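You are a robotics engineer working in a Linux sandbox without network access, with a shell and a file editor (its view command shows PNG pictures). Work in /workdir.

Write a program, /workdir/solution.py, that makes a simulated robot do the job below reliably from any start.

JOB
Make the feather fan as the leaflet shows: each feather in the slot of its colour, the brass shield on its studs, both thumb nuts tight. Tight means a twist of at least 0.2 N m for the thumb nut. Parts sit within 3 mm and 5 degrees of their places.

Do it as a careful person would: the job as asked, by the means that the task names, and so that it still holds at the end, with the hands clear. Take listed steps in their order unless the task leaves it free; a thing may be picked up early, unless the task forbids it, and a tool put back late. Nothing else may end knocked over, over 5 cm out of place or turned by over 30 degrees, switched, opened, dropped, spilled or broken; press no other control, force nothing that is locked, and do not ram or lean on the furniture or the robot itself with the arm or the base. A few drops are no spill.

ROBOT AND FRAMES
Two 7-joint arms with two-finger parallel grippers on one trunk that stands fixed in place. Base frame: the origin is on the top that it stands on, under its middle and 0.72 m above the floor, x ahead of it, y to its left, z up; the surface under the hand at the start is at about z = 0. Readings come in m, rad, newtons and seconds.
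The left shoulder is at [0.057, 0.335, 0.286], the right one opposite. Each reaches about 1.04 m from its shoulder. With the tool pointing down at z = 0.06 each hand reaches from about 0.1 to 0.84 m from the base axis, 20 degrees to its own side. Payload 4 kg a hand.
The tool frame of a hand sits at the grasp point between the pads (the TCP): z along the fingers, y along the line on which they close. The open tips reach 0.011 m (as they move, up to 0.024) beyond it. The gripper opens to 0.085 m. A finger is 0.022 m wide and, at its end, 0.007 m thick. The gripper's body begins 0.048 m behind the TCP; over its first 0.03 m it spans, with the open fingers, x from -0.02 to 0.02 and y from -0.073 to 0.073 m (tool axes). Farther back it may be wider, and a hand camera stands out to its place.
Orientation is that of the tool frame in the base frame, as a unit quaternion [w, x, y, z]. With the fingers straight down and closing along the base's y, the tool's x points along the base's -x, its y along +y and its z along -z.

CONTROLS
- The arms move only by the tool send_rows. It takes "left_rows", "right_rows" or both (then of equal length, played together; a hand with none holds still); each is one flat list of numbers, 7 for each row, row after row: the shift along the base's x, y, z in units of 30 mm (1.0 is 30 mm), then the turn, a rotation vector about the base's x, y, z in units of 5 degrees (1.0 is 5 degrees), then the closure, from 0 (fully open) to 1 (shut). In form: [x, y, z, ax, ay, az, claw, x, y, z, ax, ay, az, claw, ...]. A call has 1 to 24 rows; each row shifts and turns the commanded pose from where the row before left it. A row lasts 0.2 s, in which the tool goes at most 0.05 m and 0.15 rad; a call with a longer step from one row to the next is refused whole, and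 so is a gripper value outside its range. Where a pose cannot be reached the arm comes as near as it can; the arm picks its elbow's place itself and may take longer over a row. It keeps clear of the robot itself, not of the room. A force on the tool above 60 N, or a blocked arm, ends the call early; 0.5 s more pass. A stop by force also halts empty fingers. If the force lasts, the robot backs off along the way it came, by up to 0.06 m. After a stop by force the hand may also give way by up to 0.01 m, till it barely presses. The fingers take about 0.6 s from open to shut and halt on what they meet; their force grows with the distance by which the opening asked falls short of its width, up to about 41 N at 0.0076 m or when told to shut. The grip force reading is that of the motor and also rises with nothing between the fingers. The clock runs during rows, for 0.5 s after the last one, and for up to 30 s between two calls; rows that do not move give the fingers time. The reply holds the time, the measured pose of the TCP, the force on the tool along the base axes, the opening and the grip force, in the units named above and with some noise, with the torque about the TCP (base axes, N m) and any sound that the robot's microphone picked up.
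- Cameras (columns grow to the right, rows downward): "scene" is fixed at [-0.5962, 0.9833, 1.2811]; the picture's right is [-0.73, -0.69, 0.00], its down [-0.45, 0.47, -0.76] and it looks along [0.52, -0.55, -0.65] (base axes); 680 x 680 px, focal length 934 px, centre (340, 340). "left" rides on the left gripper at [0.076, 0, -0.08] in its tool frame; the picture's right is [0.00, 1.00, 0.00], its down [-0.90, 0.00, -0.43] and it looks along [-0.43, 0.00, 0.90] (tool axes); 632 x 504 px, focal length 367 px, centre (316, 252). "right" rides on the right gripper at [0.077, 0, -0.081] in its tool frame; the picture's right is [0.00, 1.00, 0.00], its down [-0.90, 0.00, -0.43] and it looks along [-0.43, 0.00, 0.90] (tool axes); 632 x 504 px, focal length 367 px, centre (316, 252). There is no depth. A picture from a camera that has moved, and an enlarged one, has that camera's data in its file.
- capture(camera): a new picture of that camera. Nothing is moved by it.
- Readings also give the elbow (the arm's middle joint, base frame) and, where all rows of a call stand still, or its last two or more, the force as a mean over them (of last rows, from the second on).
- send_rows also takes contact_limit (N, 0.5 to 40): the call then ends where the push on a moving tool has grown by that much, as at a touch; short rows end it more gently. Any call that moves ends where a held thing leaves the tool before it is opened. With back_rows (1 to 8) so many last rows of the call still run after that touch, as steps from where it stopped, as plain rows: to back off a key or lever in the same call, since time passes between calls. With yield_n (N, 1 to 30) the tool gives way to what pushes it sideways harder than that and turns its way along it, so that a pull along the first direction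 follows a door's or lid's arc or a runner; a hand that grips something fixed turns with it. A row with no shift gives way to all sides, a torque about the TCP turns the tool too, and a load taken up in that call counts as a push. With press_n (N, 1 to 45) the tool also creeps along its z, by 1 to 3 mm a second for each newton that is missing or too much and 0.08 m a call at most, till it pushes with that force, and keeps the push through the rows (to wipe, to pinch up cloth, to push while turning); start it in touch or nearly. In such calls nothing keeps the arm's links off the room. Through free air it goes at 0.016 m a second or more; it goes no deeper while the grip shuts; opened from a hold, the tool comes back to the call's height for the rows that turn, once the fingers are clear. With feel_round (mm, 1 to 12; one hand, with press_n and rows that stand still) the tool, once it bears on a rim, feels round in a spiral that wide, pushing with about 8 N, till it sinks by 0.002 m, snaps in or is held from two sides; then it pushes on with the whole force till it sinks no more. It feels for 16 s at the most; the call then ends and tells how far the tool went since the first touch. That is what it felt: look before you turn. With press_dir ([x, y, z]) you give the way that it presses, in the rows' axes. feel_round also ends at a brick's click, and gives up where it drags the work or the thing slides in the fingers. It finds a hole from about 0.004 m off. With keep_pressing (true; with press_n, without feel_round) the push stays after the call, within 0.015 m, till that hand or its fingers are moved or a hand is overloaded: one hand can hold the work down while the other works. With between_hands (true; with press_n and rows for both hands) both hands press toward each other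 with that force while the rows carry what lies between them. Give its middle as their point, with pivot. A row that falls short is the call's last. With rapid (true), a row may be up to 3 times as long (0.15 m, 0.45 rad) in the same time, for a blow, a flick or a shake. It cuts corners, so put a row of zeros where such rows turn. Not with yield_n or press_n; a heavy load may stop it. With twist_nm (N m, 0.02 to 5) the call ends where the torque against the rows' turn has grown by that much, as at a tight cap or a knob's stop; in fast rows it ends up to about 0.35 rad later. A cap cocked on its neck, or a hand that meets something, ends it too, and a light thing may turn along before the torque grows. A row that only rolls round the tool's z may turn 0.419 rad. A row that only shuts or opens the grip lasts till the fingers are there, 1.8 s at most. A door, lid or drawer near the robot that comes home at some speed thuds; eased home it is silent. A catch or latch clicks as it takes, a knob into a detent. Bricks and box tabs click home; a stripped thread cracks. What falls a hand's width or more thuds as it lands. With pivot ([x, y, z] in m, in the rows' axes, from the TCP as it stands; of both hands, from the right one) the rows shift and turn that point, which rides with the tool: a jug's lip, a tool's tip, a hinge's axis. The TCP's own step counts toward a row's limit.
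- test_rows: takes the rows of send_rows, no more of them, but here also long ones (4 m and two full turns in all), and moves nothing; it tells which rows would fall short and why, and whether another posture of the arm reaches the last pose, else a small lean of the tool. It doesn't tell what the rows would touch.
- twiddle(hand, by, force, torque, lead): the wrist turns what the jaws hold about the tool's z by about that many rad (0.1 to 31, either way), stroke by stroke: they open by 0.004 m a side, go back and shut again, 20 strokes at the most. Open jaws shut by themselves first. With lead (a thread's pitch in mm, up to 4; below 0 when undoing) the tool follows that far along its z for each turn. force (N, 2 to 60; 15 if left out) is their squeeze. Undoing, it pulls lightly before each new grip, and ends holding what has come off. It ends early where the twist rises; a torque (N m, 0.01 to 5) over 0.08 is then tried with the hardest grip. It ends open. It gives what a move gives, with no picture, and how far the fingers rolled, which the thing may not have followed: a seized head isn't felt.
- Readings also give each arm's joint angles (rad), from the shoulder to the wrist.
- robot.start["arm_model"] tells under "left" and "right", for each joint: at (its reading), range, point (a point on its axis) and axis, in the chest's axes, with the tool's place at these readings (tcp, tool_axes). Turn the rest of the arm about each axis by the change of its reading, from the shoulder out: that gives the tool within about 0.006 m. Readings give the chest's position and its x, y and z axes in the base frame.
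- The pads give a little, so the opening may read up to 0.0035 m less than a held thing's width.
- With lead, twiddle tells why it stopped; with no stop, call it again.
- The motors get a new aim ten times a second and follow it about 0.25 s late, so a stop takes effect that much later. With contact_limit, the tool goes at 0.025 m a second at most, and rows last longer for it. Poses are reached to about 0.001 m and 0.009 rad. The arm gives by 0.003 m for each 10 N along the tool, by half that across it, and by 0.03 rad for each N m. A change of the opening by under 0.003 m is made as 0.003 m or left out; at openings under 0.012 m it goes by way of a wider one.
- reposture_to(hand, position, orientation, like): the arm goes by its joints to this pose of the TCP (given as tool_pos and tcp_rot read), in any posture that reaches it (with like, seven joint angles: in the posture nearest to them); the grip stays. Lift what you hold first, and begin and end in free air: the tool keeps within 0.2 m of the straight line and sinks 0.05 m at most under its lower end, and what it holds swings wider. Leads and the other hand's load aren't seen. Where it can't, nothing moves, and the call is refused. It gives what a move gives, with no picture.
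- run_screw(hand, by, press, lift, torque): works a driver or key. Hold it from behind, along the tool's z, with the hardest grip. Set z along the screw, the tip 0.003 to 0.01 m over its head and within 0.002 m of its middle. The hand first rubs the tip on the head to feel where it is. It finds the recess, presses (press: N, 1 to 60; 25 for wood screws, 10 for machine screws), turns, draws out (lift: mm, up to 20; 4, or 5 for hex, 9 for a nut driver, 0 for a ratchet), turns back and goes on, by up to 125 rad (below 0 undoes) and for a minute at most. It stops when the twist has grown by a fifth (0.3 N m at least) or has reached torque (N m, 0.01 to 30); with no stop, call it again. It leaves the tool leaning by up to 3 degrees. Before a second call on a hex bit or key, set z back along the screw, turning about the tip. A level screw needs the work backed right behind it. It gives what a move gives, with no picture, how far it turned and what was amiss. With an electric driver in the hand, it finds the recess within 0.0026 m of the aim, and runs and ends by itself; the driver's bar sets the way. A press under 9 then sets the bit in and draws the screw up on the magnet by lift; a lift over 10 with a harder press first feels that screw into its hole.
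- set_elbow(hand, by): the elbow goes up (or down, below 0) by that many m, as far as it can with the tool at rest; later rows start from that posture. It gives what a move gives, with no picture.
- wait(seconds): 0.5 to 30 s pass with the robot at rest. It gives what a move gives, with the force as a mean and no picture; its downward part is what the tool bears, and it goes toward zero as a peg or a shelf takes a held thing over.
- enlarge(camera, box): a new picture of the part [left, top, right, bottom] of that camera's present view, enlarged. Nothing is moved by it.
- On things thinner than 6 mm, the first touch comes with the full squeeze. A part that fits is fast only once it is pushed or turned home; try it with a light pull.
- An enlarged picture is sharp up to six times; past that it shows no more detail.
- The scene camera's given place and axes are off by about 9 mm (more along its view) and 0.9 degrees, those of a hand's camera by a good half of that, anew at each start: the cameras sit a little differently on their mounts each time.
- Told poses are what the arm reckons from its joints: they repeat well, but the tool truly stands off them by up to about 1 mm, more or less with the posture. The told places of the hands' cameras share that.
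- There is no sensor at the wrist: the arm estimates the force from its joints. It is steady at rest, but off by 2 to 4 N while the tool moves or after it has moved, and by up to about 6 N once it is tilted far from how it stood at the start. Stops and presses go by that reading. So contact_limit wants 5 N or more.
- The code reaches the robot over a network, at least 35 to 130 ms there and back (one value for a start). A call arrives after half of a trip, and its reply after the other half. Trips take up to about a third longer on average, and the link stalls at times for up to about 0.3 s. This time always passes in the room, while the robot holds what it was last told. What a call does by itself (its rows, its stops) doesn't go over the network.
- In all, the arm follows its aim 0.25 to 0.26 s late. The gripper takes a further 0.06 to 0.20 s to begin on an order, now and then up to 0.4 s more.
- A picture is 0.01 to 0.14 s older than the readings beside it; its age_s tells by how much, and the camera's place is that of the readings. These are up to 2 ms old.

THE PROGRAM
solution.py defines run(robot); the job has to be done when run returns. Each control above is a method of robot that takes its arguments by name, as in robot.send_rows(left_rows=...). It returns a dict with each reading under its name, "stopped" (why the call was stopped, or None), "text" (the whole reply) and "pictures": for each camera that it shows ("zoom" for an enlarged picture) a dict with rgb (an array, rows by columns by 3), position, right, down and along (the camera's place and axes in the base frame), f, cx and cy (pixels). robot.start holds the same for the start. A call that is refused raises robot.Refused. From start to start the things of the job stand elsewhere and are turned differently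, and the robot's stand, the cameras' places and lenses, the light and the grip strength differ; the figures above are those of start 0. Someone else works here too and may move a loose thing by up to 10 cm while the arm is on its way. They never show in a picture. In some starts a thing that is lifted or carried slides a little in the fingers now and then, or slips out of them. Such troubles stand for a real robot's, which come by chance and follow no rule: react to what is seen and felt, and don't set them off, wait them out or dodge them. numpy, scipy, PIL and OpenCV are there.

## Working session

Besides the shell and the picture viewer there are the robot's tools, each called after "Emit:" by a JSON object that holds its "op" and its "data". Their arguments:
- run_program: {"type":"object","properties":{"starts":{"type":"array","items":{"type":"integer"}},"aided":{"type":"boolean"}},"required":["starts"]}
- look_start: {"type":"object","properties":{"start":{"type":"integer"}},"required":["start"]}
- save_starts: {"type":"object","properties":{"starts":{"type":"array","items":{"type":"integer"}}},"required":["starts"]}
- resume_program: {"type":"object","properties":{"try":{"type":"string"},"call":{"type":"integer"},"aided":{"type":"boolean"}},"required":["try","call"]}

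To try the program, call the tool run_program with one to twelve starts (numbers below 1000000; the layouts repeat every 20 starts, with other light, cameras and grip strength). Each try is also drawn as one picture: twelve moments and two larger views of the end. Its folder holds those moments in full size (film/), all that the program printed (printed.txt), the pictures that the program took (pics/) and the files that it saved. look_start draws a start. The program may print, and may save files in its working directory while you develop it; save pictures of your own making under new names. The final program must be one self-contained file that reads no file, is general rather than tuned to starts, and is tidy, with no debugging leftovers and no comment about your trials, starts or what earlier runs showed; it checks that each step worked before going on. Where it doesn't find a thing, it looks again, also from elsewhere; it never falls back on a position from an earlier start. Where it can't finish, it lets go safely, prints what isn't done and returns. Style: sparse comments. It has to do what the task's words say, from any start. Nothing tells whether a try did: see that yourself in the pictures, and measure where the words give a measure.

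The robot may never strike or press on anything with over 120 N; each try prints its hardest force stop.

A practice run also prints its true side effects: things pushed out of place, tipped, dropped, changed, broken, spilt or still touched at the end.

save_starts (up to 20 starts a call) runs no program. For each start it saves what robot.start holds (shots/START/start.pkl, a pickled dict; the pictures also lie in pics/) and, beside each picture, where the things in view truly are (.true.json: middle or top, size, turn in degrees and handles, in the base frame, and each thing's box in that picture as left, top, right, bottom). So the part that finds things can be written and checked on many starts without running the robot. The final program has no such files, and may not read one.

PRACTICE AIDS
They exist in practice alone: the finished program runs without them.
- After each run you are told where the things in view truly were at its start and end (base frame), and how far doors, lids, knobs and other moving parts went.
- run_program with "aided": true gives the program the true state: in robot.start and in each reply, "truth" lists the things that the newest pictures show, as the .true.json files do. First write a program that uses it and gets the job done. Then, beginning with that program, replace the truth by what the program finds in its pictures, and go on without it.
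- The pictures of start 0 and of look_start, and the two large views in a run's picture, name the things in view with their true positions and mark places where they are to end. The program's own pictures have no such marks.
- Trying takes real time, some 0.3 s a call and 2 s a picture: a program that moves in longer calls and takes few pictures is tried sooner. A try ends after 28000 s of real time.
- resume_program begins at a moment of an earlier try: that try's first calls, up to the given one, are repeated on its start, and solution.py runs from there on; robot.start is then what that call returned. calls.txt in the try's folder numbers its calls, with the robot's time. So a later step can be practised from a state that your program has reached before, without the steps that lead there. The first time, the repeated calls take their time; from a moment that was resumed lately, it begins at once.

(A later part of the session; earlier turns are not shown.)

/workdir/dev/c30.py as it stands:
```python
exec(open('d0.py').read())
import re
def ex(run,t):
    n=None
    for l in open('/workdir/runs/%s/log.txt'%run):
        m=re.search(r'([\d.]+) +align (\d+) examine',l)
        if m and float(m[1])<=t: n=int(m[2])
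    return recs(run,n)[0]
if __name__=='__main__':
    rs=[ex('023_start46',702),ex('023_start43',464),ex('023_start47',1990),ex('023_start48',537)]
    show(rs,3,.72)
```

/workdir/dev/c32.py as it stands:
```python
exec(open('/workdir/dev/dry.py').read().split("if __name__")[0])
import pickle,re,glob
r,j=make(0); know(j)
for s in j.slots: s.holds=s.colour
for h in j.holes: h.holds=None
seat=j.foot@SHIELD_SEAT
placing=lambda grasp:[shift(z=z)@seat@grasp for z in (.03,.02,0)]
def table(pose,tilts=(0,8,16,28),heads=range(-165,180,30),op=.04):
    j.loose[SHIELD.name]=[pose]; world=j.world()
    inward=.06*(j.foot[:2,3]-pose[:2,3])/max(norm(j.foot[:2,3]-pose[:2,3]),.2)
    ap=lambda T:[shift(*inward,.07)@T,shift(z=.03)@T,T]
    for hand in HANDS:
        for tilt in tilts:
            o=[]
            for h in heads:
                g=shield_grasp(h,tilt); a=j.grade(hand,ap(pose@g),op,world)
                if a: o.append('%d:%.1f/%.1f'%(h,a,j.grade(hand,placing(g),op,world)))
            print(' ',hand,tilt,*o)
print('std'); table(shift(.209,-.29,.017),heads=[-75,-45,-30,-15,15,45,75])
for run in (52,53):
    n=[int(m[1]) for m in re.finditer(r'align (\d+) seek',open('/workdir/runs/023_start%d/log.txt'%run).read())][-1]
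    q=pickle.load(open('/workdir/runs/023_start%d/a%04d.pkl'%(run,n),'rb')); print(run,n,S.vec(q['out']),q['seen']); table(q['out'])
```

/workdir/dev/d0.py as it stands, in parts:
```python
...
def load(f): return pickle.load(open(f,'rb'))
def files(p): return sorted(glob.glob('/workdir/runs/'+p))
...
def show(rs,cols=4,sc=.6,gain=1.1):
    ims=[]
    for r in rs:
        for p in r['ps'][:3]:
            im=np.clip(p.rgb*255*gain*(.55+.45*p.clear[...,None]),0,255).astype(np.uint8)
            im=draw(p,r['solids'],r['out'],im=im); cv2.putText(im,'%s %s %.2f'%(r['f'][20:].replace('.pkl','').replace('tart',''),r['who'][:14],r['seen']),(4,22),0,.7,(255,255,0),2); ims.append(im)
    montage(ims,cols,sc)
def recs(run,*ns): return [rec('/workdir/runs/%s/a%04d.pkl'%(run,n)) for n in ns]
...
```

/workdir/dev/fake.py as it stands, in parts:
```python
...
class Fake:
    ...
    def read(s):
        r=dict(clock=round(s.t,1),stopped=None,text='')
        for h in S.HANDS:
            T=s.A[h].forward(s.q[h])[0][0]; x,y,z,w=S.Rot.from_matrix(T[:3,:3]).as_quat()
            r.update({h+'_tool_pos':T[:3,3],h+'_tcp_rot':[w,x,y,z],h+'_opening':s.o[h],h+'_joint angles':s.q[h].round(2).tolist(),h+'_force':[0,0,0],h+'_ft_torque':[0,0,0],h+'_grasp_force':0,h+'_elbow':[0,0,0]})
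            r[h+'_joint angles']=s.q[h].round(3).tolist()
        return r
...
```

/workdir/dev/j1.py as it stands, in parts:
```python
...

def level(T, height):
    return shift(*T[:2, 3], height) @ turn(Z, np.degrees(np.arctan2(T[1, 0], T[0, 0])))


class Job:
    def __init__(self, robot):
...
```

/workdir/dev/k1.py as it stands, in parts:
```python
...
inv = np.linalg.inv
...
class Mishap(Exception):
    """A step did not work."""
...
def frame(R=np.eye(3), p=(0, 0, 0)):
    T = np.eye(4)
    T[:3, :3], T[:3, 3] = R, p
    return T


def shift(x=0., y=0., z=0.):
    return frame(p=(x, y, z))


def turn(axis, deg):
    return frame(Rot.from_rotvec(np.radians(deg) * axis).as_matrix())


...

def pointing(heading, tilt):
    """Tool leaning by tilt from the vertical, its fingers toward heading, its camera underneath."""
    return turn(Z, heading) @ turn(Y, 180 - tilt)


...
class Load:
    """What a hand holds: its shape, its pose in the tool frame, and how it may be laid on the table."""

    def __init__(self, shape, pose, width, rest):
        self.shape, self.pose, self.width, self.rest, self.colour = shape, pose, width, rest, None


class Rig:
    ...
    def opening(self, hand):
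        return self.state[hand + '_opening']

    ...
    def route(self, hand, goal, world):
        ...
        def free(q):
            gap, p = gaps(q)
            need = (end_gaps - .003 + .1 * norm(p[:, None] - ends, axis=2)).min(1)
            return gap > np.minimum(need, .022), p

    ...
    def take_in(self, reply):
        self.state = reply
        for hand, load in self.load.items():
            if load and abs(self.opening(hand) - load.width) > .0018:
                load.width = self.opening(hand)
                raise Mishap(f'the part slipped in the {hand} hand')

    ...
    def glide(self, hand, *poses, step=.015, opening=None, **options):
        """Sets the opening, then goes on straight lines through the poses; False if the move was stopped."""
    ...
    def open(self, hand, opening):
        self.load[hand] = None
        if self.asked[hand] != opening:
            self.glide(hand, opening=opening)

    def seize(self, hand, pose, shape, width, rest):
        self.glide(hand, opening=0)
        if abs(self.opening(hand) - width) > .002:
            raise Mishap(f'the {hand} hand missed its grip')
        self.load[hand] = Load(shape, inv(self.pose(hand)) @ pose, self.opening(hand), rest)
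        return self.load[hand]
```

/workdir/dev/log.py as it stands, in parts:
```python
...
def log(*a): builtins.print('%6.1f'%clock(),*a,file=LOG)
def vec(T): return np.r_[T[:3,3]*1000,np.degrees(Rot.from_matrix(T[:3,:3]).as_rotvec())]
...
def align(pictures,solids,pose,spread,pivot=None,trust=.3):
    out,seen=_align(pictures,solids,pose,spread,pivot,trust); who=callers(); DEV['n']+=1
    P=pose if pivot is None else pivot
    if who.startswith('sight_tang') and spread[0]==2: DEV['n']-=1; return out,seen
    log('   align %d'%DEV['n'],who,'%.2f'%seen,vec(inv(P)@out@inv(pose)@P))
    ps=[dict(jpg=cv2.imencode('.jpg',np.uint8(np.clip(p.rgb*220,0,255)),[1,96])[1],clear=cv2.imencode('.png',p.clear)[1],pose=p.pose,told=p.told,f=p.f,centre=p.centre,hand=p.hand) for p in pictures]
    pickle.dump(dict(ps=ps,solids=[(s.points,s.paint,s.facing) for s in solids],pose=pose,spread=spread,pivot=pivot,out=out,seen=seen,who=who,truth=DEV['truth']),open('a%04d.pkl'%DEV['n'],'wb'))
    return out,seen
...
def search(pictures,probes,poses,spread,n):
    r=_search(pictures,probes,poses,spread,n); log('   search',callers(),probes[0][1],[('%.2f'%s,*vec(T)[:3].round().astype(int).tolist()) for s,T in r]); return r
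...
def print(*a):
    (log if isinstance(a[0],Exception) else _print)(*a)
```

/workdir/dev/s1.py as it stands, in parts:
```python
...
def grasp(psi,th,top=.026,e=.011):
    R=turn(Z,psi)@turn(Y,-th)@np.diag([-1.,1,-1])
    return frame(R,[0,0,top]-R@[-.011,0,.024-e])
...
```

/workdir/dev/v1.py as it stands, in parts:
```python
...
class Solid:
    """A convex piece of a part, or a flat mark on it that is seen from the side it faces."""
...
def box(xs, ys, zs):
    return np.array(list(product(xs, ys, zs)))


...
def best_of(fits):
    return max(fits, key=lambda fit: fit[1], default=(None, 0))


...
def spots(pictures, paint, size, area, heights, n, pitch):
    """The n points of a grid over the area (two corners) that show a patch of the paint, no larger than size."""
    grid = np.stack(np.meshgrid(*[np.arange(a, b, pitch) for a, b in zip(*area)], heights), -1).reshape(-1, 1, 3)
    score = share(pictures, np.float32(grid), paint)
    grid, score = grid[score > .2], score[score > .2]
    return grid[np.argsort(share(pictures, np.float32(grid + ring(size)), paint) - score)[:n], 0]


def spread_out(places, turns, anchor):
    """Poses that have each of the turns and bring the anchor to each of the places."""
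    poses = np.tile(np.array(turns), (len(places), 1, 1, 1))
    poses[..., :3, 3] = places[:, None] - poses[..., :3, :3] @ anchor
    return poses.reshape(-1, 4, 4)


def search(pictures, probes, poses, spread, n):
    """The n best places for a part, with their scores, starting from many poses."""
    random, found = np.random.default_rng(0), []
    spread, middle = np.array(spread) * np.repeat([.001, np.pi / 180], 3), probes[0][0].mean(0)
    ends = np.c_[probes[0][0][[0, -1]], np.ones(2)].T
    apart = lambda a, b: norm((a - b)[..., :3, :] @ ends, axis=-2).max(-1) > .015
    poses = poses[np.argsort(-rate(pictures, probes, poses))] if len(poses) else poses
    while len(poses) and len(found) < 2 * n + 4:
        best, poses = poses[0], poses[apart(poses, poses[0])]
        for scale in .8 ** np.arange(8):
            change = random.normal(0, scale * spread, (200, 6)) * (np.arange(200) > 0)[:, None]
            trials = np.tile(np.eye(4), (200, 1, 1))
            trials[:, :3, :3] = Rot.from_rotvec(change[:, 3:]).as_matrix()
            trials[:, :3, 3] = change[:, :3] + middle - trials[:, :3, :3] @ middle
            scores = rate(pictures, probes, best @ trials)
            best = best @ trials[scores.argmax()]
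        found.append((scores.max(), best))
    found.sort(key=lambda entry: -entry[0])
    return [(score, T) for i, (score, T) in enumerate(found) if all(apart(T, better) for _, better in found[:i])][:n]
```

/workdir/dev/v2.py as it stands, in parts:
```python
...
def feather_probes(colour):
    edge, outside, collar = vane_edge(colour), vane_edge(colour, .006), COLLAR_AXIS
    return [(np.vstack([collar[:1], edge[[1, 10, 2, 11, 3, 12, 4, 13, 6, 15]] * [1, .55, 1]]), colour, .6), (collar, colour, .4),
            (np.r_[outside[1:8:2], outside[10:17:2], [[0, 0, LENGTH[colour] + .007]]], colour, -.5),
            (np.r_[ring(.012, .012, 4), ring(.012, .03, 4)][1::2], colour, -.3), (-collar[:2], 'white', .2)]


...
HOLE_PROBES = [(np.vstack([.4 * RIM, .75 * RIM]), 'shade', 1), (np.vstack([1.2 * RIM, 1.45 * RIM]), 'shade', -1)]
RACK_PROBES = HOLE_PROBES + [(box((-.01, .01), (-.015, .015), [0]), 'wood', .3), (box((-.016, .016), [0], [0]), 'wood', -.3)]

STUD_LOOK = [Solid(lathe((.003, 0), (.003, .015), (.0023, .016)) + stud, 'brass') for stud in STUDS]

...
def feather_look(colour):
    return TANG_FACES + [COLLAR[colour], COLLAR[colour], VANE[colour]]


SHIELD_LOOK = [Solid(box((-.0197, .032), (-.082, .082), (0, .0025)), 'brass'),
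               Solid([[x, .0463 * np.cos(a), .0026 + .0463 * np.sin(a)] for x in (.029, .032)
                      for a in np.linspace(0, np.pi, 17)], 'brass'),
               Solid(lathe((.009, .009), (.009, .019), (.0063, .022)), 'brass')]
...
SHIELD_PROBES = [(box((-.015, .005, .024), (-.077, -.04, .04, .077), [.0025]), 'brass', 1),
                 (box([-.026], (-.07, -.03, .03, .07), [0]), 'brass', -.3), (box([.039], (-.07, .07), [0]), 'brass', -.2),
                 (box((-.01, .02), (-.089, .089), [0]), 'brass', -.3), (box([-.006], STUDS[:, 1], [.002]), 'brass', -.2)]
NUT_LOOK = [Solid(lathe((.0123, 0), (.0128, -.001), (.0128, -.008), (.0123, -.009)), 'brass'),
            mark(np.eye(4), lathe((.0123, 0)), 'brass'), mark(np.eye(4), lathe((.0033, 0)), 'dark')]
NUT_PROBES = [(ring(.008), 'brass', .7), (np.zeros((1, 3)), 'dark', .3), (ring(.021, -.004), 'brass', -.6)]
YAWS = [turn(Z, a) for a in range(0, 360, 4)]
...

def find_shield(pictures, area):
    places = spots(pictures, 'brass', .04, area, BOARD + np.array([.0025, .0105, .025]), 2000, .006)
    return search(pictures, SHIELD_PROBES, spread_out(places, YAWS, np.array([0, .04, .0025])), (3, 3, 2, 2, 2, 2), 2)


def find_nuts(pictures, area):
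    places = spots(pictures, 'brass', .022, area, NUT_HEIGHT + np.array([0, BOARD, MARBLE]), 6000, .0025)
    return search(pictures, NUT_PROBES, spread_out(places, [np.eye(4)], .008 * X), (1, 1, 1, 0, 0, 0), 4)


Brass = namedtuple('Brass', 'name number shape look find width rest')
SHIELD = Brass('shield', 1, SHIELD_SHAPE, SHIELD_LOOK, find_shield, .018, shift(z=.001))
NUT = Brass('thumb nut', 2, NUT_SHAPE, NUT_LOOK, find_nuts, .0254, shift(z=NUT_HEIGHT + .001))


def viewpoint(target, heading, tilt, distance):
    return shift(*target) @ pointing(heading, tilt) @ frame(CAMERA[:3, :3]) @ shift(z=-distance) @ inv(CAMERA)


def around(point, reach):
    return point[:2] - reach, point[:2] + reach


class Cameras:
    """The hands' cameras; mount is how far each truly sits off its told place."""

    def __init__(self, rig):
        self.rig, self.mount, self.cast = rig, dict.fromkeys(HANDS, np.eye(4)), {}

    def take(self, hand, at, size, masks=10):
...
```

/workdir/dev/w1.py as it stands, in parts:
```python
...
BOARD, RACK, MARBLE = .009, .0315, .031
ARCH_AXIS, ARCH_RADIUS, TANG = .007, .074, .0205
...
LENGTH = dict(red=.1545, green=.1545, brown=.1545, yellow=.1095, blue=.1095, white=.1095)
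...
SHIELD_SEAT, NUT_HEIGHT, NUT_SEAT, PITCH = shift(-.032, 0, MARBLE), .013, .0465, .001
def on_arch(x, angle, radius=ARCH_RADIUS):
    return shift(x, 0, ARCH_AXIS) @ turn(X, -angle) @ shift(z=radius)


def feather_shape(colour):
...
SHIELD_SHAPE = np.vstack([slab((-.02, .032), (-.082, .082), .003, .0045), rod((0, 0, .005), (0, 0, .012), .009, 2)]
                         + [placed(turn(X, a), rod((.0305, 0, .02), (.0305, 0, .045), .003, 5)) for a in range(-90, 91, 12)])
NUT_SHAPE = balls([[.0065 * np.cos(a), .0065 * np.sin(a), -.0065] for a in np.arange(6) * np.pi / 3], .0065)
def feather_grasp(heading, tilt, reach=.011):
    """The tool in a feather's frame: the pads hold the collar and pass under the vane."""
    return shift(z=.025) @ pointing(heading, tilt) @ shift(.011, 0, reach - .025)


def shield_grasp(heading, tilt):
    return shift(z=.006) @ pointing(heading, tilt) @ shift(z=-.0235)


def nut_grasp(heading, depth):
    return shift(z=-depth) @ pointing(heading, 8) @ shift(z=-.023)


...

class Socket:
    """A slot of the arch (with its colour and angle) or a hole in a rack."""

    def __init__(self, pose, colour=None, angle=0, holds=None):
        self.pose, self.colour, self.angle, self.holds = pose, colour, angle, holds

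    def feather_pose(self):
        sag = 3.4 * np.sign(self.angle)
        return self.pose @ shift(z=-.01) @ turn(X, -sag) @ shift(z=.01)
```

View /workdir/pics/m.png

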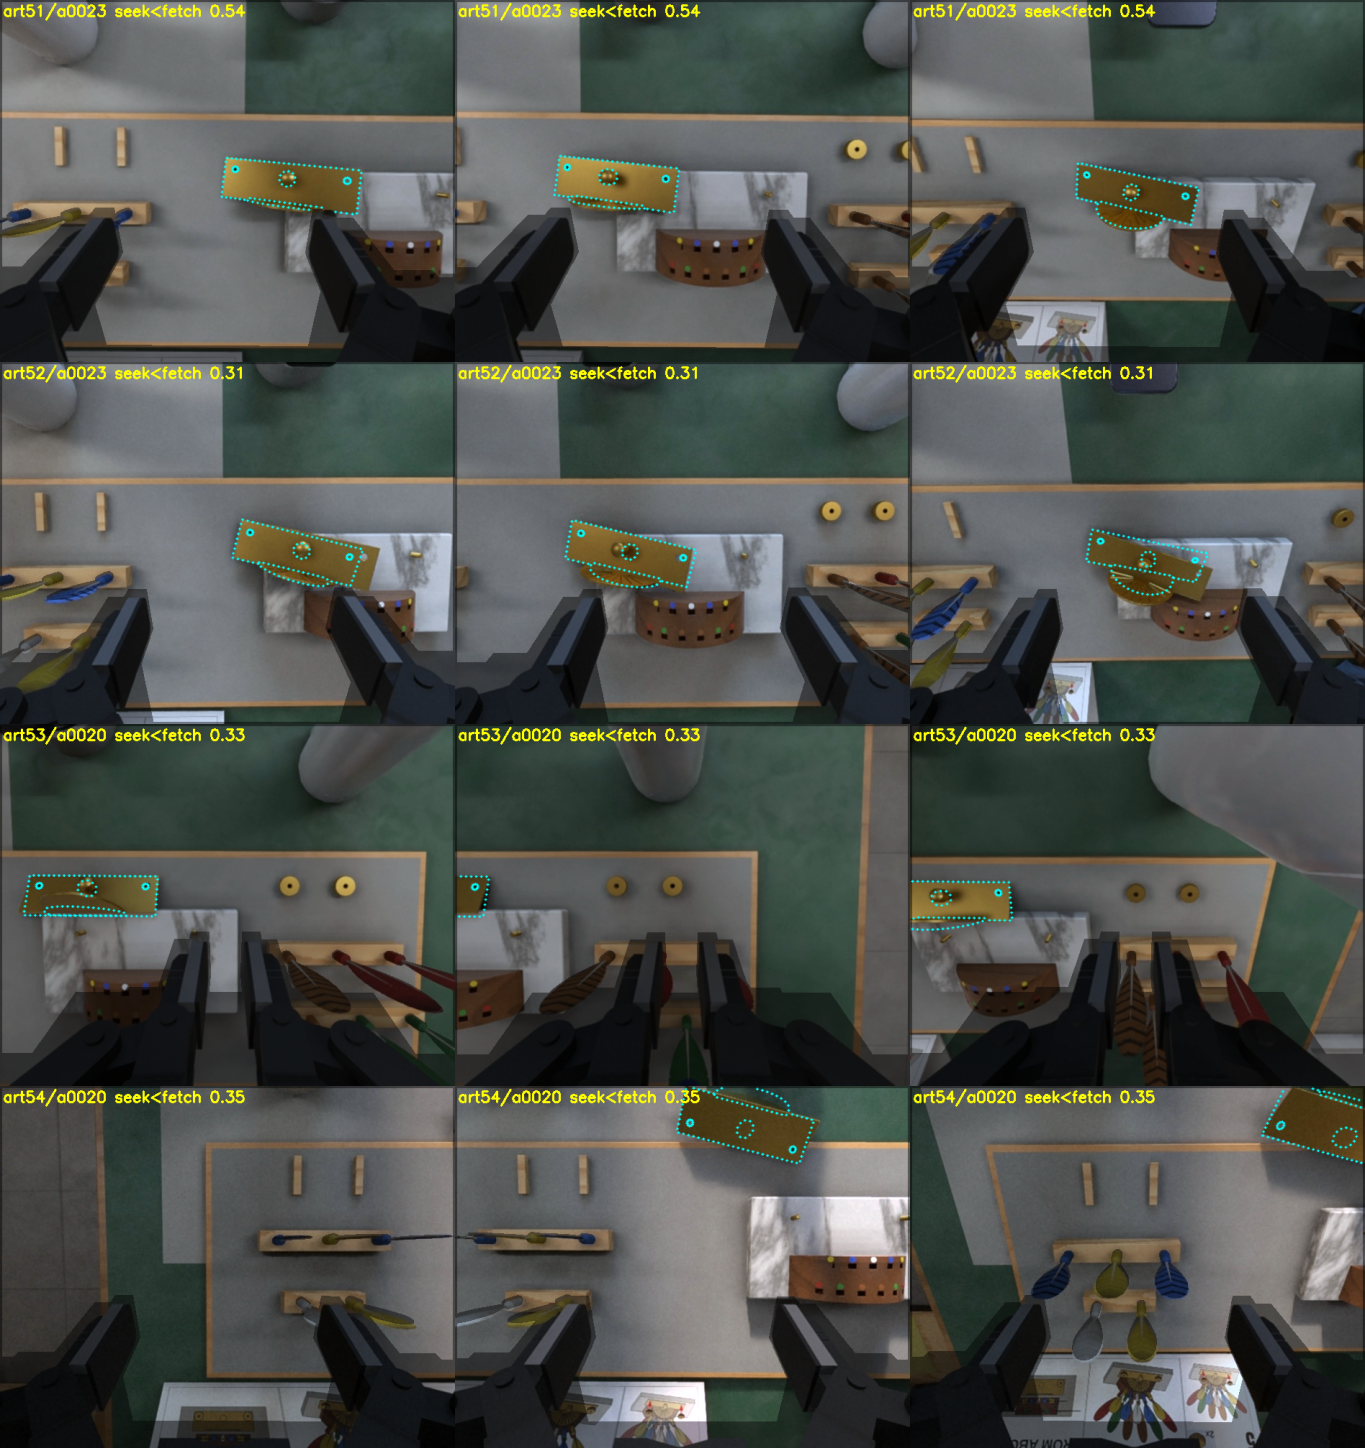

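```bash
cd /workdir/dev; cat > c34.py <<'E'
exec(open('c30.py').read().split("if __name__")[0])
def pin_down(pictures, probes, look, starts, spread):
    fits = []
    for start in starts:
        pose = search(pictures, probes, start[None], 1.5*np.array(spread), 1)[0][1]
        for scale in (1, .5):
            pose, seen = align(pictures, look, pose, scale * np.array(spread), pose @ shift(*probes[0][0].mean(0)))
        fits.append((pose, seen))
    return fits
rs=recs('023_start51',23)+recs('023_start52',19,23)+recs('023_start53',20)+recs('023_start54',20)
for r in rs:
    t=time.time(); p=level=r['pose']; p=shift(*p[:3,3])@turn(Z,np.degrees(np.arctan2(p[1,0],p[0,0])))
    starts=[p@turn(X,a)@turn(Y,b) for a,b in product((-15,0,15),(-22,0,22))]
    fits=pin_down(r['ps'],SHIELD_PROBES,SHIELD_LOOK,starts,(4,4,6,4,6,3))
    r['out'],r['seen']=best_of(fits); print(r['f'][14:],[round(f[1],2) for f in fits],vec(r['out']),time.time()-t)
show(rs[2:],3,.6)
for run,t0 in (('023_start46',702),('023_start43',464),('023_start48',537),('023_start44',545)):
    r=ex(run,t0); col=r['solids'][-1].paint; t=time.time()
    fits=pin_down(r['ps'],feather_probes(col),feather_look(col),[r['pose']@turn(Z,a) for a in (0,45,90,135)],(3,3,3,3,3,12))
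    print(run,[(round(f[1],2),round(np.degrees(np.arcsin(f[0][2,1])))) for f in fits],time.time()-t)
E
python c34.py
```

```text
023_start51/a0023.pkl [np.float32(0.31), np.float32(0.59), np.float32(0.58), np.float32(0.58), np.float32(0.58), np.float32(0.58), np.float32(0.58), np.float32(0.58), np.float32(0.59)] [256.306 -36.836  31.845  16.51   -0.224  -4.876] 2.53342604637146
023_start52/a0019.pkl [np.float32(0.31), np.float32(0.33), np.float32(0.33), np.float32(0.56), np.float32(0.33), np.float32(0.33), np.float32(0.56), np.float32(0.56), np.float32(0.56)] [238.777 -26.461  33.636  17.686   0.833  -2.242] 2.2905333042144775
023_start52/a0023.pkl [np.float32(0.32), np.float32(0.31), np.float32(0.31), np.float32(0.35), np.float32(0.32), np.float32(0.32), np.float32(0.54), np.float32(0.54), np.float32(0.54)] [262.906   7.422  44.492  17.951   1.466 -11.936] 2.245919942855835
023_start53/a0020.pkl [np.float32(0.51), np.float32(0.32), np.float32(0.27), np.float32(0.56), np.float32(0.55), np.float32(0.56), np.float32(0.56), np.float32(0.56), np.float32(0.56)] [221.38   22.163  19.194   0.473 -28.079  -0.022] 1.705388069152832
023_start54/a0020.pkl [np.float32(0.47), np.float32(0.47), np.float32(0.35), np.float32(0.47), np.float32(0.35), np.float32(0.35), np.float32(0.35), np.float32(0.47), np.float32(0.35)] [162.707 -43.335  21.861  49.884  -4.681 159.024] 1.649014949798584
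023_start46 [(np.float32(0.29), -38), (np.float32(0.29), -38), (np.float32(0.26), 37), (np.float32(0.4), 82)] 1.257345199584961
023_start43 [(np.float32(0.3), 49), (np.float32(0.28), 33), (np.float32(0.26), -5), (np.float32(0.29), -47)] 1.2484502792358398
023_start48 [(np.float32(0.39), -52), (np.float32(0.39), -52), (np.float32(0.33), 27), (np.float32(0.31), -9)] 1.1587483882904053
023_start44 [(np.float32(0.56), -10), (np.float32(0.56), -10), (np.float32(0.56), -10), (np.float32(0.56), 10)] 1.213089942932129
```

```bash
cd /workdir/dev; cat > c35.py <<'E'
exec(open('c34.py').read().split("rs=recs")[0])
import re
cases=[]
for f in files('023_start4[3-9]/log.txt')+files('023_start50/log.txt'):
    L=open(f).read().split('\n'); seen=set()
    for i,l in enumerate(L):
        if 'examined' in l:
            m=[re.search(r'align (\d+) examine',k) for k in L[i-2:i]]
            tail=l.split('true-est')[-1]; key=tail.split('yaw')[-1]
            if all(m) and key not in seen: seen.add(key); cases.append((f.split('/')[-2],int(m[0][1]),L[i-1].split()[4],tail))
out=[]
for run,n,old,tail in cases:
    r=recs(run,n)[0]; col=r['solids'][-1].paint
    fits=pin_down(r['ps'],feather_probes(col),feather_look(col),[r['pose']@turn(Z,a) for a in range(0,180,30)],(3,3,3,3,3,6))
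    r['out'],r['seen']=best_of(fits); out.append(r)
    print(run[-2:],n,col,old,'->',' '.join('%.2f/%d'%(f[1],round(np.degrees(np.arcsin(f[0][2,1])))) for f in fits),tail[:40])
show([r for r in out if r['f'][14:]in('023_start43/a%04d.pkl'%n for n in range(999))][:3],3,.7)
E
python c35.py
```

```text
43 30 green 0.38 -> 0.35/7 0.34/11 0.32/20 0.23/50 0.33/6 0.35/0  [0.1 0.4 0.8] yaw 180.0 tilt 92
43 64 red 0.31 -> 0.30/49 0.29/48 0.27/53 0.23/34 0.26/51 0.27/-13  [-3.1  5.6 -0.2] yaw -99.0 tilt 82
43 117 red 0.57 -> 0.56/0 0.56/0 0.56/0 0.32/86 0.31/36 0.56/0  [ 1.3  0.  -0.5] yaw -84.0 tilt 93
43 137 brown 0.35 -> 0.33/0 0.30/10 0.33/5 0.28/58 0.33/2 0.34/2  [0.4 1.3 1. ] yaw 155.0 tilt 92
43 175 yellow 0.12 -> 0.11/-21 0.12/21 0.11/51 0.11/69 0.11/58 0.11/32  [ -50.5 -100.8    7.2] yaw -90.0 tilt 0
43 187 yellow 0.31 -> 0.30/-30 0.30/8 0.31/8 0.30/40 0.30/42 0.30/30  [-2.4 -2.7  0.7] yaw -77.0 tilt 80
43 212 yellow 0.44 -> 0.44/72 0.32/42 0.33/15 0.31/-33 0.31/-32 0.32/-31  [-0.6 -0.7  1. ] yaw 8.0 tilt 72
43 237 blue 0.50 -> 0.50/0 0.50/1 0.50/2 0.48/7 0.50/1 0.50/0  [1.7 0.6 0.2] yaw -148.0 tilt 93
44 24 red 0.54 -> 0.54/-11 0.48/-2 0.44/7 0.43/9 0.38/37 0.54/11  [2.1 0.3 0.2] yaw -10.0 tilt 81
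46 29 green 0.29 -> 0.25/-23 0.25/13 0.22/73 0.25/79 0.41/82 0.27/34  [-0.6 -5.3  0. ] yaw 180.0 tilt 82
46 131 green 0.47 -> 0.45/-1 0.45/-1 0.45/0 0.26/81 0.25/37 0.45/1  [-0.  -0.6  0.7] yaw -99.0 tilt 93
46 162 green 0.30 -> 0.28/-35 0.28/34 0.28/35 0.28/35 0.41/82 0.25/47  [-1.8 -5.6  0. ] yaw -180.0 tilt 82
47 44 brown 0.39 -> 0.36/-1 0.36/0 0.28/22 0.25/49 0.36/2 0.37/2  [0.5 0.4 0.1] yaw 35.0 tilt 92
47 53 brown 0.34 -> 0.31/-1 0.31/0 0.23/49 0.23/70 0.24/37 0.31/2  [-0.1 -0.6  0.1] yaw 90.0 tilt 92
47 76 green 0.30 -> 0.29/-32 0.27/22 0.28/32 0.42/82 0.42/82 0.27/22  [-1.8 -5.4  0.4] yaw -179.0 tilt 82
47 144 green 0.47 -> 0.44/0 0.44/0 0.27/42 0.25/79 0.44/0 0.44/0  [ 0.4 -0.7  0.4] yaw -101.0 tilt 93
47 152 green 0.47 -> 0.43/-1 0.43/-1 0.43/-1 0.29/67 0.25/40 0.43/1  [-0.4 -0.3  1. ] yaw -90.0 tilt 92
47 176 red 0.49 -> 0.43/-2 0.42/1 0.42/0 0.23/60 0.48/9 0.43/14  [ 0.9 -0.3 -0.2] yaw -8.0 tilt 99
47 258 white 0.46 -> 0.47/0 0.46/6 0.46/6 0.46/6 0.46/1 0.47/0  [ 1.3  0.1 -0.1] yaw -149.0 tilt 93
47 278 white 0.46 -> 0.46/1 0.46/1 0.47/1 0.46/0 0.46/-1 0.46/-1  [ 0.3  1.2 -1.9] yaw -86.0 tilt 110
47 293 white 0.26 -> 0.26/66 0.25/60 0.24/34 0.21/24 0.22/-3 0.23/-27  [ 196.2  120.8 -177.5] yaw 103.0 tilt 9
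48 87 blue 0.38 -> 0.38/-51 0.31/-13 0.31/15 0.33/19 0.33/19 0.39/52  [-1.  -1.3 -2.5] yaw -13.0 tilt 83
49 58 red 0.50 -> 0.50/-1 0.49/1 0.50/0 0.50/1 0.49/4 0.50/2  [ 1.9 -0.4  1.8] yaw -16.0 tilt 102
49 87 yellow 0.42 -> 0.42/3 0.42/2 0.42/3 0.39/10 0.39/8 0.40/8  [ 0.5 -0.2 -0.5] yaw 17.0 tilt 108
49 139 white 0.26 -> 0.27/-1 0.27/25 0.27/53 0.27/51 0.25/32 0.26/2  [ -33.6 -143.5   32.6] yaw -91.0 tilt 8
49 180 white 0.49 -> 0.49/0 0.50/0 0.49/0 0.50/0 0.49/1 0.49/0  [-0.3  0.8 -3.3] yaw 79.0 tilt 93
49 189 white 0.48 -> 0.48/1 0.48/1 0.48/1 0.48/5 0.48/0 0.48/0  [-0.3  0.2 -0.1] yaw 90.0 tilt 93
49 210 blue 0.43 -> 0.42/1 0.43/2 0.40/7 0.42/6 0.42/1 0.43/0  [-0.9 -0.8 -0.6] yaw 30.0 tilt 109
49 234 white 0.43 -> 0.38/32 0.38/32 0.30/46 0.30/48 0.31/40 0.43/-32  [-0.3  0.3  0.1] yaw 153.0 tilt 106
50 52 green 0.48 -> 0.44/0 0.44/0 0.44/0 0.29/61 0.44/0 0.44/0  [0.3 0.5 0.6] yaw 96.0 tilt 92
50 70 green 0.26 -> 0.24/-34 0.24/21 0.27/33 0.36/82 0.37/82 0.22/48  [-1.4 -3.7  0.7] yaw 0.0 tilt 82
50 132 green 0.46 -> 0.42/0 0.42/0 0.25/77 0.26/64 0.42/0 0.42/0  [0.3 1.  0.9] yaw 80.0 tilt 92
50 141 green 0.44 -> 0.39/0 0.39/0 0.23/42 0.24/60 0.39/1 0.39/0  [-0.3  0.3  1.3] yaw 90.0 tilt 92
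50 150 green 0.45 -> 0.40/0 0.40/0 0.40/0 0.23/80 0.23/40 0.40/0  [0.1 0.7 1.1] yaw 92.0 tilt 92
50 177 green 0.44 -> 0.40/0 0.40/0 0.24/42 0.24/63 0.24/47 0.41/0  [-0.1  1.2  1.3] yaw 91.0 tilt 92
50 222 green 0.44 -> 0.40/0 0.40/0 0.24/42 0.24/76 0.23/47 0.40/0  [-0.1  0.7  1.4] yaw 89.0 tilt 92
50 267 green 0.45 -> 0.40/0 0.40/0 0.23/41 0.28/51 0.40/0 0.40/0  [-0.   0.4  0.7] yaw 88.0 tilt 92
50 276 green 0.45 -> 0.40/0 0.40/0 0.40/0 0.24/47 0.40/0 0.40/0  [-0.1  1.3  1.6] yaw 87.0 tilt 92
```

```bash
cd /workdir/dev; for f in /workdir/runs/019*/log.txt /workdir/runs/02[013]*/log.txt; do grep -q "fetched shield" $f && { echo "== $f"; grep -A4 "fetched shield" $f | grep -v "let_go\|follow_foot\|FORCED\|the part slipped in the left hand$\|--" | sed 's/  */ /g' | cut -c1-110 | head -5; }; done 2>/dev/null | head -70; grep -h "MISHAP fetch" /workdir/runs/019*/log.txt /workdir/runs/02[01]*/log.txt | cut -c1-150
cat > c32b.py <<'E'
exec(open('c32.py').read().split("print('std')")[0])
table(shift(.209,-.29,.017),tilts=(2,4,6,8,10,12,14),heads=range(-180,180,15))
E
python c32b.py
```

```text
== /workdir/runs/019_start21/log.txt
 840.2 fetched shield left (-30, 8) 0.0178
 840.2 route left 2 0.33 m 1.0 rad x 0.22-0.27 z<0.15 q6 1.2 0.5
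 848.6 align 135 refit<fit_shield 0.50 [ 0.4 0.1 0.3 0.1 1.6 -0.4]
 848.6 align 136 refit<fit_shield 0.50 [-0. 0. 0. 0. 0. -0.]
 848.6 align 137 sight_studs<fit_shield 0.25 [-0.1 0.5 -0. 0. 0. -0. ]
== /workdir/runs/019_start25/log.txt
 700.4 fetched shield left (-30, 8) 0.018
== /workdir/runs/019_start26/log.txt
 136.0 fetched shield left (-30, 8) 0.018
== /workdir/runs/019_start27/log.txt
 132.6 fetched shield left (-30, 8) 0.018
== /workdir/runs/019_start28/log.txt
 136.9 fetched shield left (-30, 8) 0.0182
== /workdir/runs/020_start34/log.txt
 134.8 fetched shield left (-30, 8) 0.018
 134.8 route left 2 0.33 m 0.9 rad x 0.22-0.27 z<0.15 q6 1.0 0.5
 139.1 align 18 refit<fit_shield 0.52 [-0.5 0.5 0.9 -0.1 1.1 -0.1]
 139.1 align 19 refit<fit_shield 0.53 [-0.1 0.1 0.1 0. -0. 0. ]
 139.1 align 20 sight_studs<fit_shield 0.26 [ 0. -0.5 0. 0. 0. -0. ]
== /workdir/runs/020_start35/log.txt
 131.2 fetched shield left (-30, 8) 0.018
 131.2 route left 2 0.34 m 0.9 rad x 0.22-0.28 z<0.17 q6 1.2 0.8
 135.2 align 18 refit<fit_shield 0.50 [ 0. 0.2 0.2 0. 0.9 -0.2]
 135.2 align 19 refit<fit_shield 0.50 [-0. 0. 0. -0. 0. -0.]
 135.2 align 20 sight_studs<fit_shield 0.23 [-0.1 -0.2 -0. 0. 0. -0. ]
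== /workdir/runs/021_start40/log.txt
 134.5 fetched shield left (-30, 8) 0.0179
 134.5 route left 2 0.33 m 1.0 rad x 0.22-0.28 z<0.14 q6 1.2 0.5
 139.1 align 18 refit<fit_shield 0.51 [-0.7 0.2 -0.2 -0.2 1. -0.3]
 139.1 align 19 refit<fit_shield 0.52 [-0. 0. 0. 0. 0.1 -0. ]
 139.1 align 20 sight_studs<fit_shield 0.30 [ 0. 0.1 0. 0. 0. -0. ]
== /workdir/runs/021_start41/log.txt
 196.2 fetched shield left (-15, 8) 0.0171
 196.2 route left 2 0.27 m 0.7 rad x 0.23-0.28 z<0.14 q6 0.9 0.5
 199.7 align 21 refit<fit_shield 0.56 [ 0.7 -0.2 0.7 0.3 0.9 0.5]
 199.7 align 22 refit<fit_shield 0.56 [-0. -0.1 -0. -0. 0.1 -0. ]
 199.7 align 23 sight_studs<fit_shield 0.28 [ 0.3 0.3 -0. 0. 0. 0. ]
== /workdir/runs/021_start42/log.txt
 200.6 fetched shield left (-30, 8) 0.018
 200.6 route left 2 0.32 m 0.9 rad x 0.22-0.27 z<0.15 q6 1.2 0.5
 204.9 align 21 refit<fit_shield 0.50 [ 0.2 0.3 -0.2 -0.2 0.4 0.3]
 204.9 align 22 refit<fit_shield 0.50 [ 0.1 0.2 0.1 0.1 -0.4 0.1]
 204.9 align 23 sight_studs<fit_shield 0.20 [-0.5 -0.2 0. 0. 0. -0. ]
== /workdir/runs/023_start51/log.txt
 134.5 fetched shield left (-30, 8) 0.0179
 134.5 route left 2 0.33 m 1.0 rad x 0.22-0.28 z<0.14 q6 1.2 0.5
 139.9 MISHAP go the part slipped in the left hand [0.0, 0.0852]
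 203.2 fetched shield left (-15, 8) 0.0172
 203.2 route left 2 0.16 m 0.4 rad x 0.25-0.28 z<0.13 q6 0.7 0.5
== /workdir/runs/023_start52/log.txt
 136.0 fetched shield left (-30, 8) 0.0181
 136.0 route left 2 0.33 m 1.0 rad x 0.22-0.28 z<0.14 q6 1.2 0.5
 142.0 MISHAP go the part slipped in the left hand [0.0, 0.0851]
 198.0 fetched shield left (30, 8) 0.0181
 198.0 route left 1 0.10 m 0.5 rad x 0.26-0.28 z<0.15 q6 1.3 0.7
== /workdir/runs/023_start53/log.txt
 135.2 fetched shield left (-30, 8) 0.018
 135.2 route left 2 0.33 m 1.0 rad x 0.22-0.28 z<0.14 q6 1.2 0.5
 142.7 MISHAP go the part slipped in the left hand [0.0, 0.0852]
== /workdir/runs/023_start54/log.txt
 135.1 fetched shield left (-30, 8) 0.0179
 135.1 route left 2 0.33 m 1.0 rad x 0.22-0.28 z<0.14 q6 1.2 0.5
 141.1 MISHAP go the part slipped in the left hand [0.0, 0.0853]
 131.9 MISHAP fetch the part slipped in the left hand [0.0, 0.0852]
 130.7 MISHAP fetch the part slipped in the left hand [0.0, 0.0851]
  left 2 -180:1.0/0.0 -165:1.0/0.0 -150:0.6/0.0 -30:1.0/0.0 15:1.0/0.0 30:0.3/0.0 150:0.6/0.0 165:1.0/0.0
  left 4 -180:1.0/0.0 -165:1.0/0.0 -150:0.4/0.0 -30:1.0/0.3 15:0.2/0.2 150:0.4/0.0 165:1.0/0.0
  left 6 -180:1.0/0.0 -165:1.0/0.0 -150:0.2/0.0 -30:1.0/1.0 150:0.2/0.0 165:1.0/0.0
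  left 8 -180:1.0/0.0 -165:1.0/0.0 -30:1.0/1.0 165:1.0/0.0
  left 10 -180:1.0/0.0 -165:0.8/0.0 -45:0.0/1.0 -30:0.7/1.0 165:0.8/0.0
  left 12 -180:0.9/0.0 -165:0.5/0.0 -45:0.1/0.9 -30:0.4/1.0 165:0.5/0.0
  left 14 -180:0.7/0.0 -165:0.1/0.0 -45:0.1/0.6 -30:0.2/0.8 165:0.1/0.0
  right 2
  right 4
  right 6
  right 8
  right 10
  right 12
  right 14
```

```bash
cd /workdir/dev; cat > c36.py <<'E'
exec(open('c34.py').read().split("rs=recs")[0])
import re
out={5:[],3:[]}
for f in files('019*/log.txt')+files('02[013]*/log.txt'):
    for m in re.finditer(r'align (\d+) seek<survey ([\d.]+)',open(f).read()):
        r=rec(os.path.dirname(f)+'/a%04d.pkl'%int(m[1])); p=r['pose']; p=shift(*p[:3,3])@turn(Z,np.degrees(np.arctan2(p[1,0],p[0,0])))
        if len(r['solids'])==5: fits=pin_down(r['ps'],SHIELD_PROBES,SHIELD_LOOK,[p@turn(X,a)@turn(Y,b) for a,b in ((0,0),(-15,0),(15,0),(0,-22),(0,22))],(4,4,6,4,6,3))
        else: fits=pin_down(r['ps'],NUT_PROBES,NUT_LOOK,[p],(2,2,2,0,0,0))
        T,s=best_of(fits); v=vec(T); v[1]=v[1] if v[1]<300 else v[1]-70
        out[len(r['solids'])].append(np.r_[float(m[2]),s,v])
for k in out: print(len(out[k])); print(np.percentile(out[k],[0,5,50,95,100],axis=0))
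E
python c36.py
```

```text
33
[[   0.41     0.418  207.363 -292.121   15.147   -0.633   -0.895   -0.735]
 [   0.446    0.446  207.574 -291.382   16.981   -0.429   -0.539   -0.48 ]
 [   0.52     0.529  208.845 -289.901   18.837    0.281    0.836   -0.056]
 [   0.58     0.57   210.416 -289.052   20.156    0.747    2.476    0.533]
 [   0.58     0.575  210.533 -288.466   20.463    1.125    2.629    0.703]]
66
[[  0.34    0.32  212.876 267.776  20.865   0.      0.      0.   ]
 [  0.362   0.347 213.687 269.13   21.493   0.      0.      0.   ]
 [  0.45    0.43  214.931 270.086  23.177   0.      0.      0.   ]
 [  0.49    0.47  216.935 271.619  24.573   0.      0.      0.   ]
 [  0.51    0.489 217.896 272.066  24.694   0.      0.      0.   ]]
```

```bash
cd /workdir/dev; python - <<'E'
import re
def sub(f,a,b,n=1):
    s=open(f).read(); assert s.count(a)==n,(f,a,s.count(a)); open(f,'w').write(s.replace(a,b))
# ---- k1
sub('k1.py','''    """What a hand holds: its shape, its pose in the tool frame, and how it may be laid on the table."""

    def __init__(self, shape, pose, width, rest):
        self.shape, self.pose, self.width, self.rest, self.colour = shape, pose, width, rest, None
''','''    """What a hand holds, with its pose in the tool frame."""

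    def __init__(self, part, pose, width):
        self.part, self.shape, self.pose, self.width, self.shelved = part, part.shape, pose, width, False
''')
sub('k1.py','''            return gap > np.minimum(need, .022), p''','''            return gap > np.minimum(need, load.part.berth if load else .022), p''')
sub('k1.py','''    def seize(self, hand, pose, shape, width, rest):
        self.glide(hand, opening=0)
        if abs(self.opening(hand) - width) > .002:
            raise Mishap(f'the {hand} hand missed its grip')
        self.load[hand] = Load(shape, inv(self.pose(hand)) @ pose, self.opening(hand), rest)
        return self.load[hand]
''','''    def seize(self, hand, part, pose):
        self.glide(hand, opening=0)
        if abs(self.opening(hand) - part.width) > .002:
            raise Mishap(f'the {hand} hand missed the {part.name}')
        self.load[hand] = Load(part, inv(self.pose(hand)) @ pose, self.opening(hand))

    def rise(self, hand, height, way=Z, **options):
        return self.glide(hand, shift(*height * way) @ self.pose(hand), **{'step': .008, **options})
''')
sub('k1.py',"f'the part slipped in the {hand} hand'","f'the {load.part.name} slipped in the {hand} hand'")
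sub('k1.py','''def pointing(heading, tilt):''','''def level(T, height):
    return shift(*T[:2, 3], height) @ turn(Z, np.degrees(np.arctan2(T[1, 0], T[0, 0])))


def pointing(heading, tilt):''')
sub('j1.py','''def level(T, height):
    return shift(*T[:2, 3], height) @ turn(Z, np.degrees(np.arctan2(T[1, 0], T[0, 0])))


''','')
# ---- w1
sub('w1.py','''def shield_grasp(heading, tilt):''','''def low_grasp(heading, tilt):
    """For a lying feather: the fingertips reach only just past its axis."""
    return feather_grasp(heading, tilt, .005 / np.sin(np.radians(tilt)))


def shield_grasp(heading, tilt):''')
sub('w1.py','''def nut_grasp(heading, depth):
    return shift(z=-depth) @ pointing(heading, 8) @ shift(z=-.023)
''','''def nut_grasp(heading, tilt, depth=.009):
    return shift(z=-depth) @ pointing(heading, tilt) @ shift(z=-.023)
''')
sub('w1.py','''class Socket:''','''def approach(tool):
    return [shift(z=.06) @ tool @ shift(z=-.04), tool @ shift(z=-.025), tool]


def laid_down(grasp):
    """How a feather is laid on the table from this grasp: nearly level, its vane as flat as the hand allows."""
    heading = np.degrees(np.arctan2(grasp[1, 2], grasp[0, 2]))
    roll = np.clip((heading + 90) % 180 - 90, -45, 45) - heading
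    return shift(-.06, 0, .004) @ turn(Y, 75) @ shift(z=TANG) @ turn(Z, roll)


class Socket:''')
# ---- v1
sub('v1.py','''    return [(score, T) for i, (score, T) in enumerate(found) if all(apart(T, better) for _, better in found[:i])][:n]
''','''    return [(score, T) for i, (score, T) in enumerate(found) if all(apart(T, better) for _, better in found[:i])][:n]


def pin_down(pictures, probes, solids, starts, spread):
    """The best fit of a part's outline that is reached from any of several rough poses."""
    fits = []
    for start in starts:
        pose = search(pictures, probes, start[None], 1.5 * np.array(spread), 1)[0][1]
        for scale in (1, .5):
            pose, seen = align(pictures, solids, pose, scale * np.array(spread), pose @ shift(*probes[0][0].mean(0) / 2))
        fits.append((pose, seen))
    return best_of(fits)
''')
# ---- v2
sub('v2.py','''def find_shield(pictures, area):
    places = spots(pictures, 'brass', .04, area, BOARD + np.array([.0025, .0105, .025]), 2000, .006)
    return search(pictures, SHIELD_PROBES, spread_out(places, YAWS, np.array([0, .04, .0025])), (3, 3, 2, 2, 2, 2), 2)


def find_nuts(pictures, area):
    places = spots(pictures, 'brass', .022, area, NUT_HEIGHT + np.array([0, BOARD, MARBLE]), 6000, .0025)
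    return search(pictures, NUT_PROBES, spread_out(places, [np.eye(4)], .008 * X), (1, 1, 1, 0, 0, 0), 4)


Brass = namedtuple('Brass', 'name number shape look find width rest')
SHIELD = Brass('shield', 1, SHIELD_SHAPE, SHIELD_LOOK, find_shield, .018, shift(z=.001))
NUT = Brass('thumb nut', 2, NUT_SHAPE, NUT_LOOK, find_nuts, .0254, shift(z=NUT_HEIGHT + .001))
''','''def find_shield(pictures, area):
    places = spots(pictures, 'brass', .04, area, BOARD + np.array([.0025, .0105, .025, .04]), 2000, .006)
    poses = spread_out(places, YAWS, np.array([0, .04, .0025]))
    leans = [np.eye(4), turn(X, 15), turn(X, -15), turn(Y, 22), turn(Y, -22)]
    fits = [pin_down(pictures, SHIELD_PROBES, SHIELD_LOOK, level(T, T[2, 3]) @ leans, (4, 4, 6, 4, 6, 3))
            for score, T in search(pictures, SHIELD_PROBES, poses, (3, 3, 2, 2, 2, 2), 2) if score > .5]
    pose, seen = best_of(fits)
    if seen < .37 or pose[2, 2] < .8:
        return []
    return [level(pose, pose[2, 3]) if pose[2, 2] > .996 else pose]


def find_nuts(pictures, area):
    places = spots(pictures, 'brass', .022, area, NUT_HEIGHT + np.array([0, BOARD, MARBLE]), 6000, .0025)
    found = search(pictures, NUT_PROBES, spread_out(places, [np.eye(4)], .008 * X), (1, 1, 1, 0, 0, 0), 4)
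    fits = [(score, *align(pictures, NUT_LOOK, T, (2, 2, 2, 0, 0, 0))) for score, T in found if score > .45]
    return [pose for score, pose, seen in fits if seen > .28 and score + seen > .95]


# berth: the room it is given when carried; retakes: grasps that serve once it has been laid at the origin
Part = namedtuple('Part', 'name shape width berth retakes look colour number find rest', defaults=[None] * 4)
FEATHERS = {colour: Part(f'{colour} feather', feather_shape(colour), .0117, .022,
                         [shift(-.04, 0, .006) @ turn(Y, 90) @ low_grasp(heading, 38) for heading in (-15, 15)],
                         feather_look(colour), colour) for colour in LENGTH}
SHIELD = Part('shield', SHIELD_SHAPE, .0177, .007, [shield_grasp(heading, 8) for heading in (-15, 15)],
              SHIELD_LOOK, None, 1, find_shield, shift(z=.001))
NUT = Part('thumb nut', NUT_SHAPE, .0254, .01, [shift(z=NUT_HEIGHT) @ nut_grasp(heading, 8) for heading in (-30, 30)],
           NUT_LOOK, None, 2, find_nuts, shift(z=NUT_HEIGHT + .001))
''')
sub('v2.py','''STUD_LOOK = [''','''FOOT_BULK = [Solid(box((-.067, .067), (-.122, .122), (BOARD, MARBLE))),
             Solid([on_arch(x, angle)[:3, 3] for x in (.008, .06) for angle in range(-70, 71, 10)])]
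STUD_LOOK = [''')
sub('v2.py',"'wood', -.3)]\n\nFOOT_BULK","'wood', -.3)]\nFOOT_BULK")
E
grep -n "FEATHER\[" *1.py v2.py j0.py log.py start.py e22.py | grep -v "^c\|^t\|^x\|^s1\|^e2[01]" | cut -c1-120
```

```text
j1.py:46:        return np.vstack([self.fixed()] + [placed(s.feather_pose(), FEATHER[s.holds]) for s in self.standing()]
j1.py:201:        self.rig.seize(hand, pose, FEATHER[colour], .0117, rest).colour = colour
j0.py:19:            vane = placed(socket.pose, FEATHER[colour][FEATHER[colour][:, 2] > .04])
j0.py:24:            world = placed(other.feather_pose(), FEATHER[colour])
```

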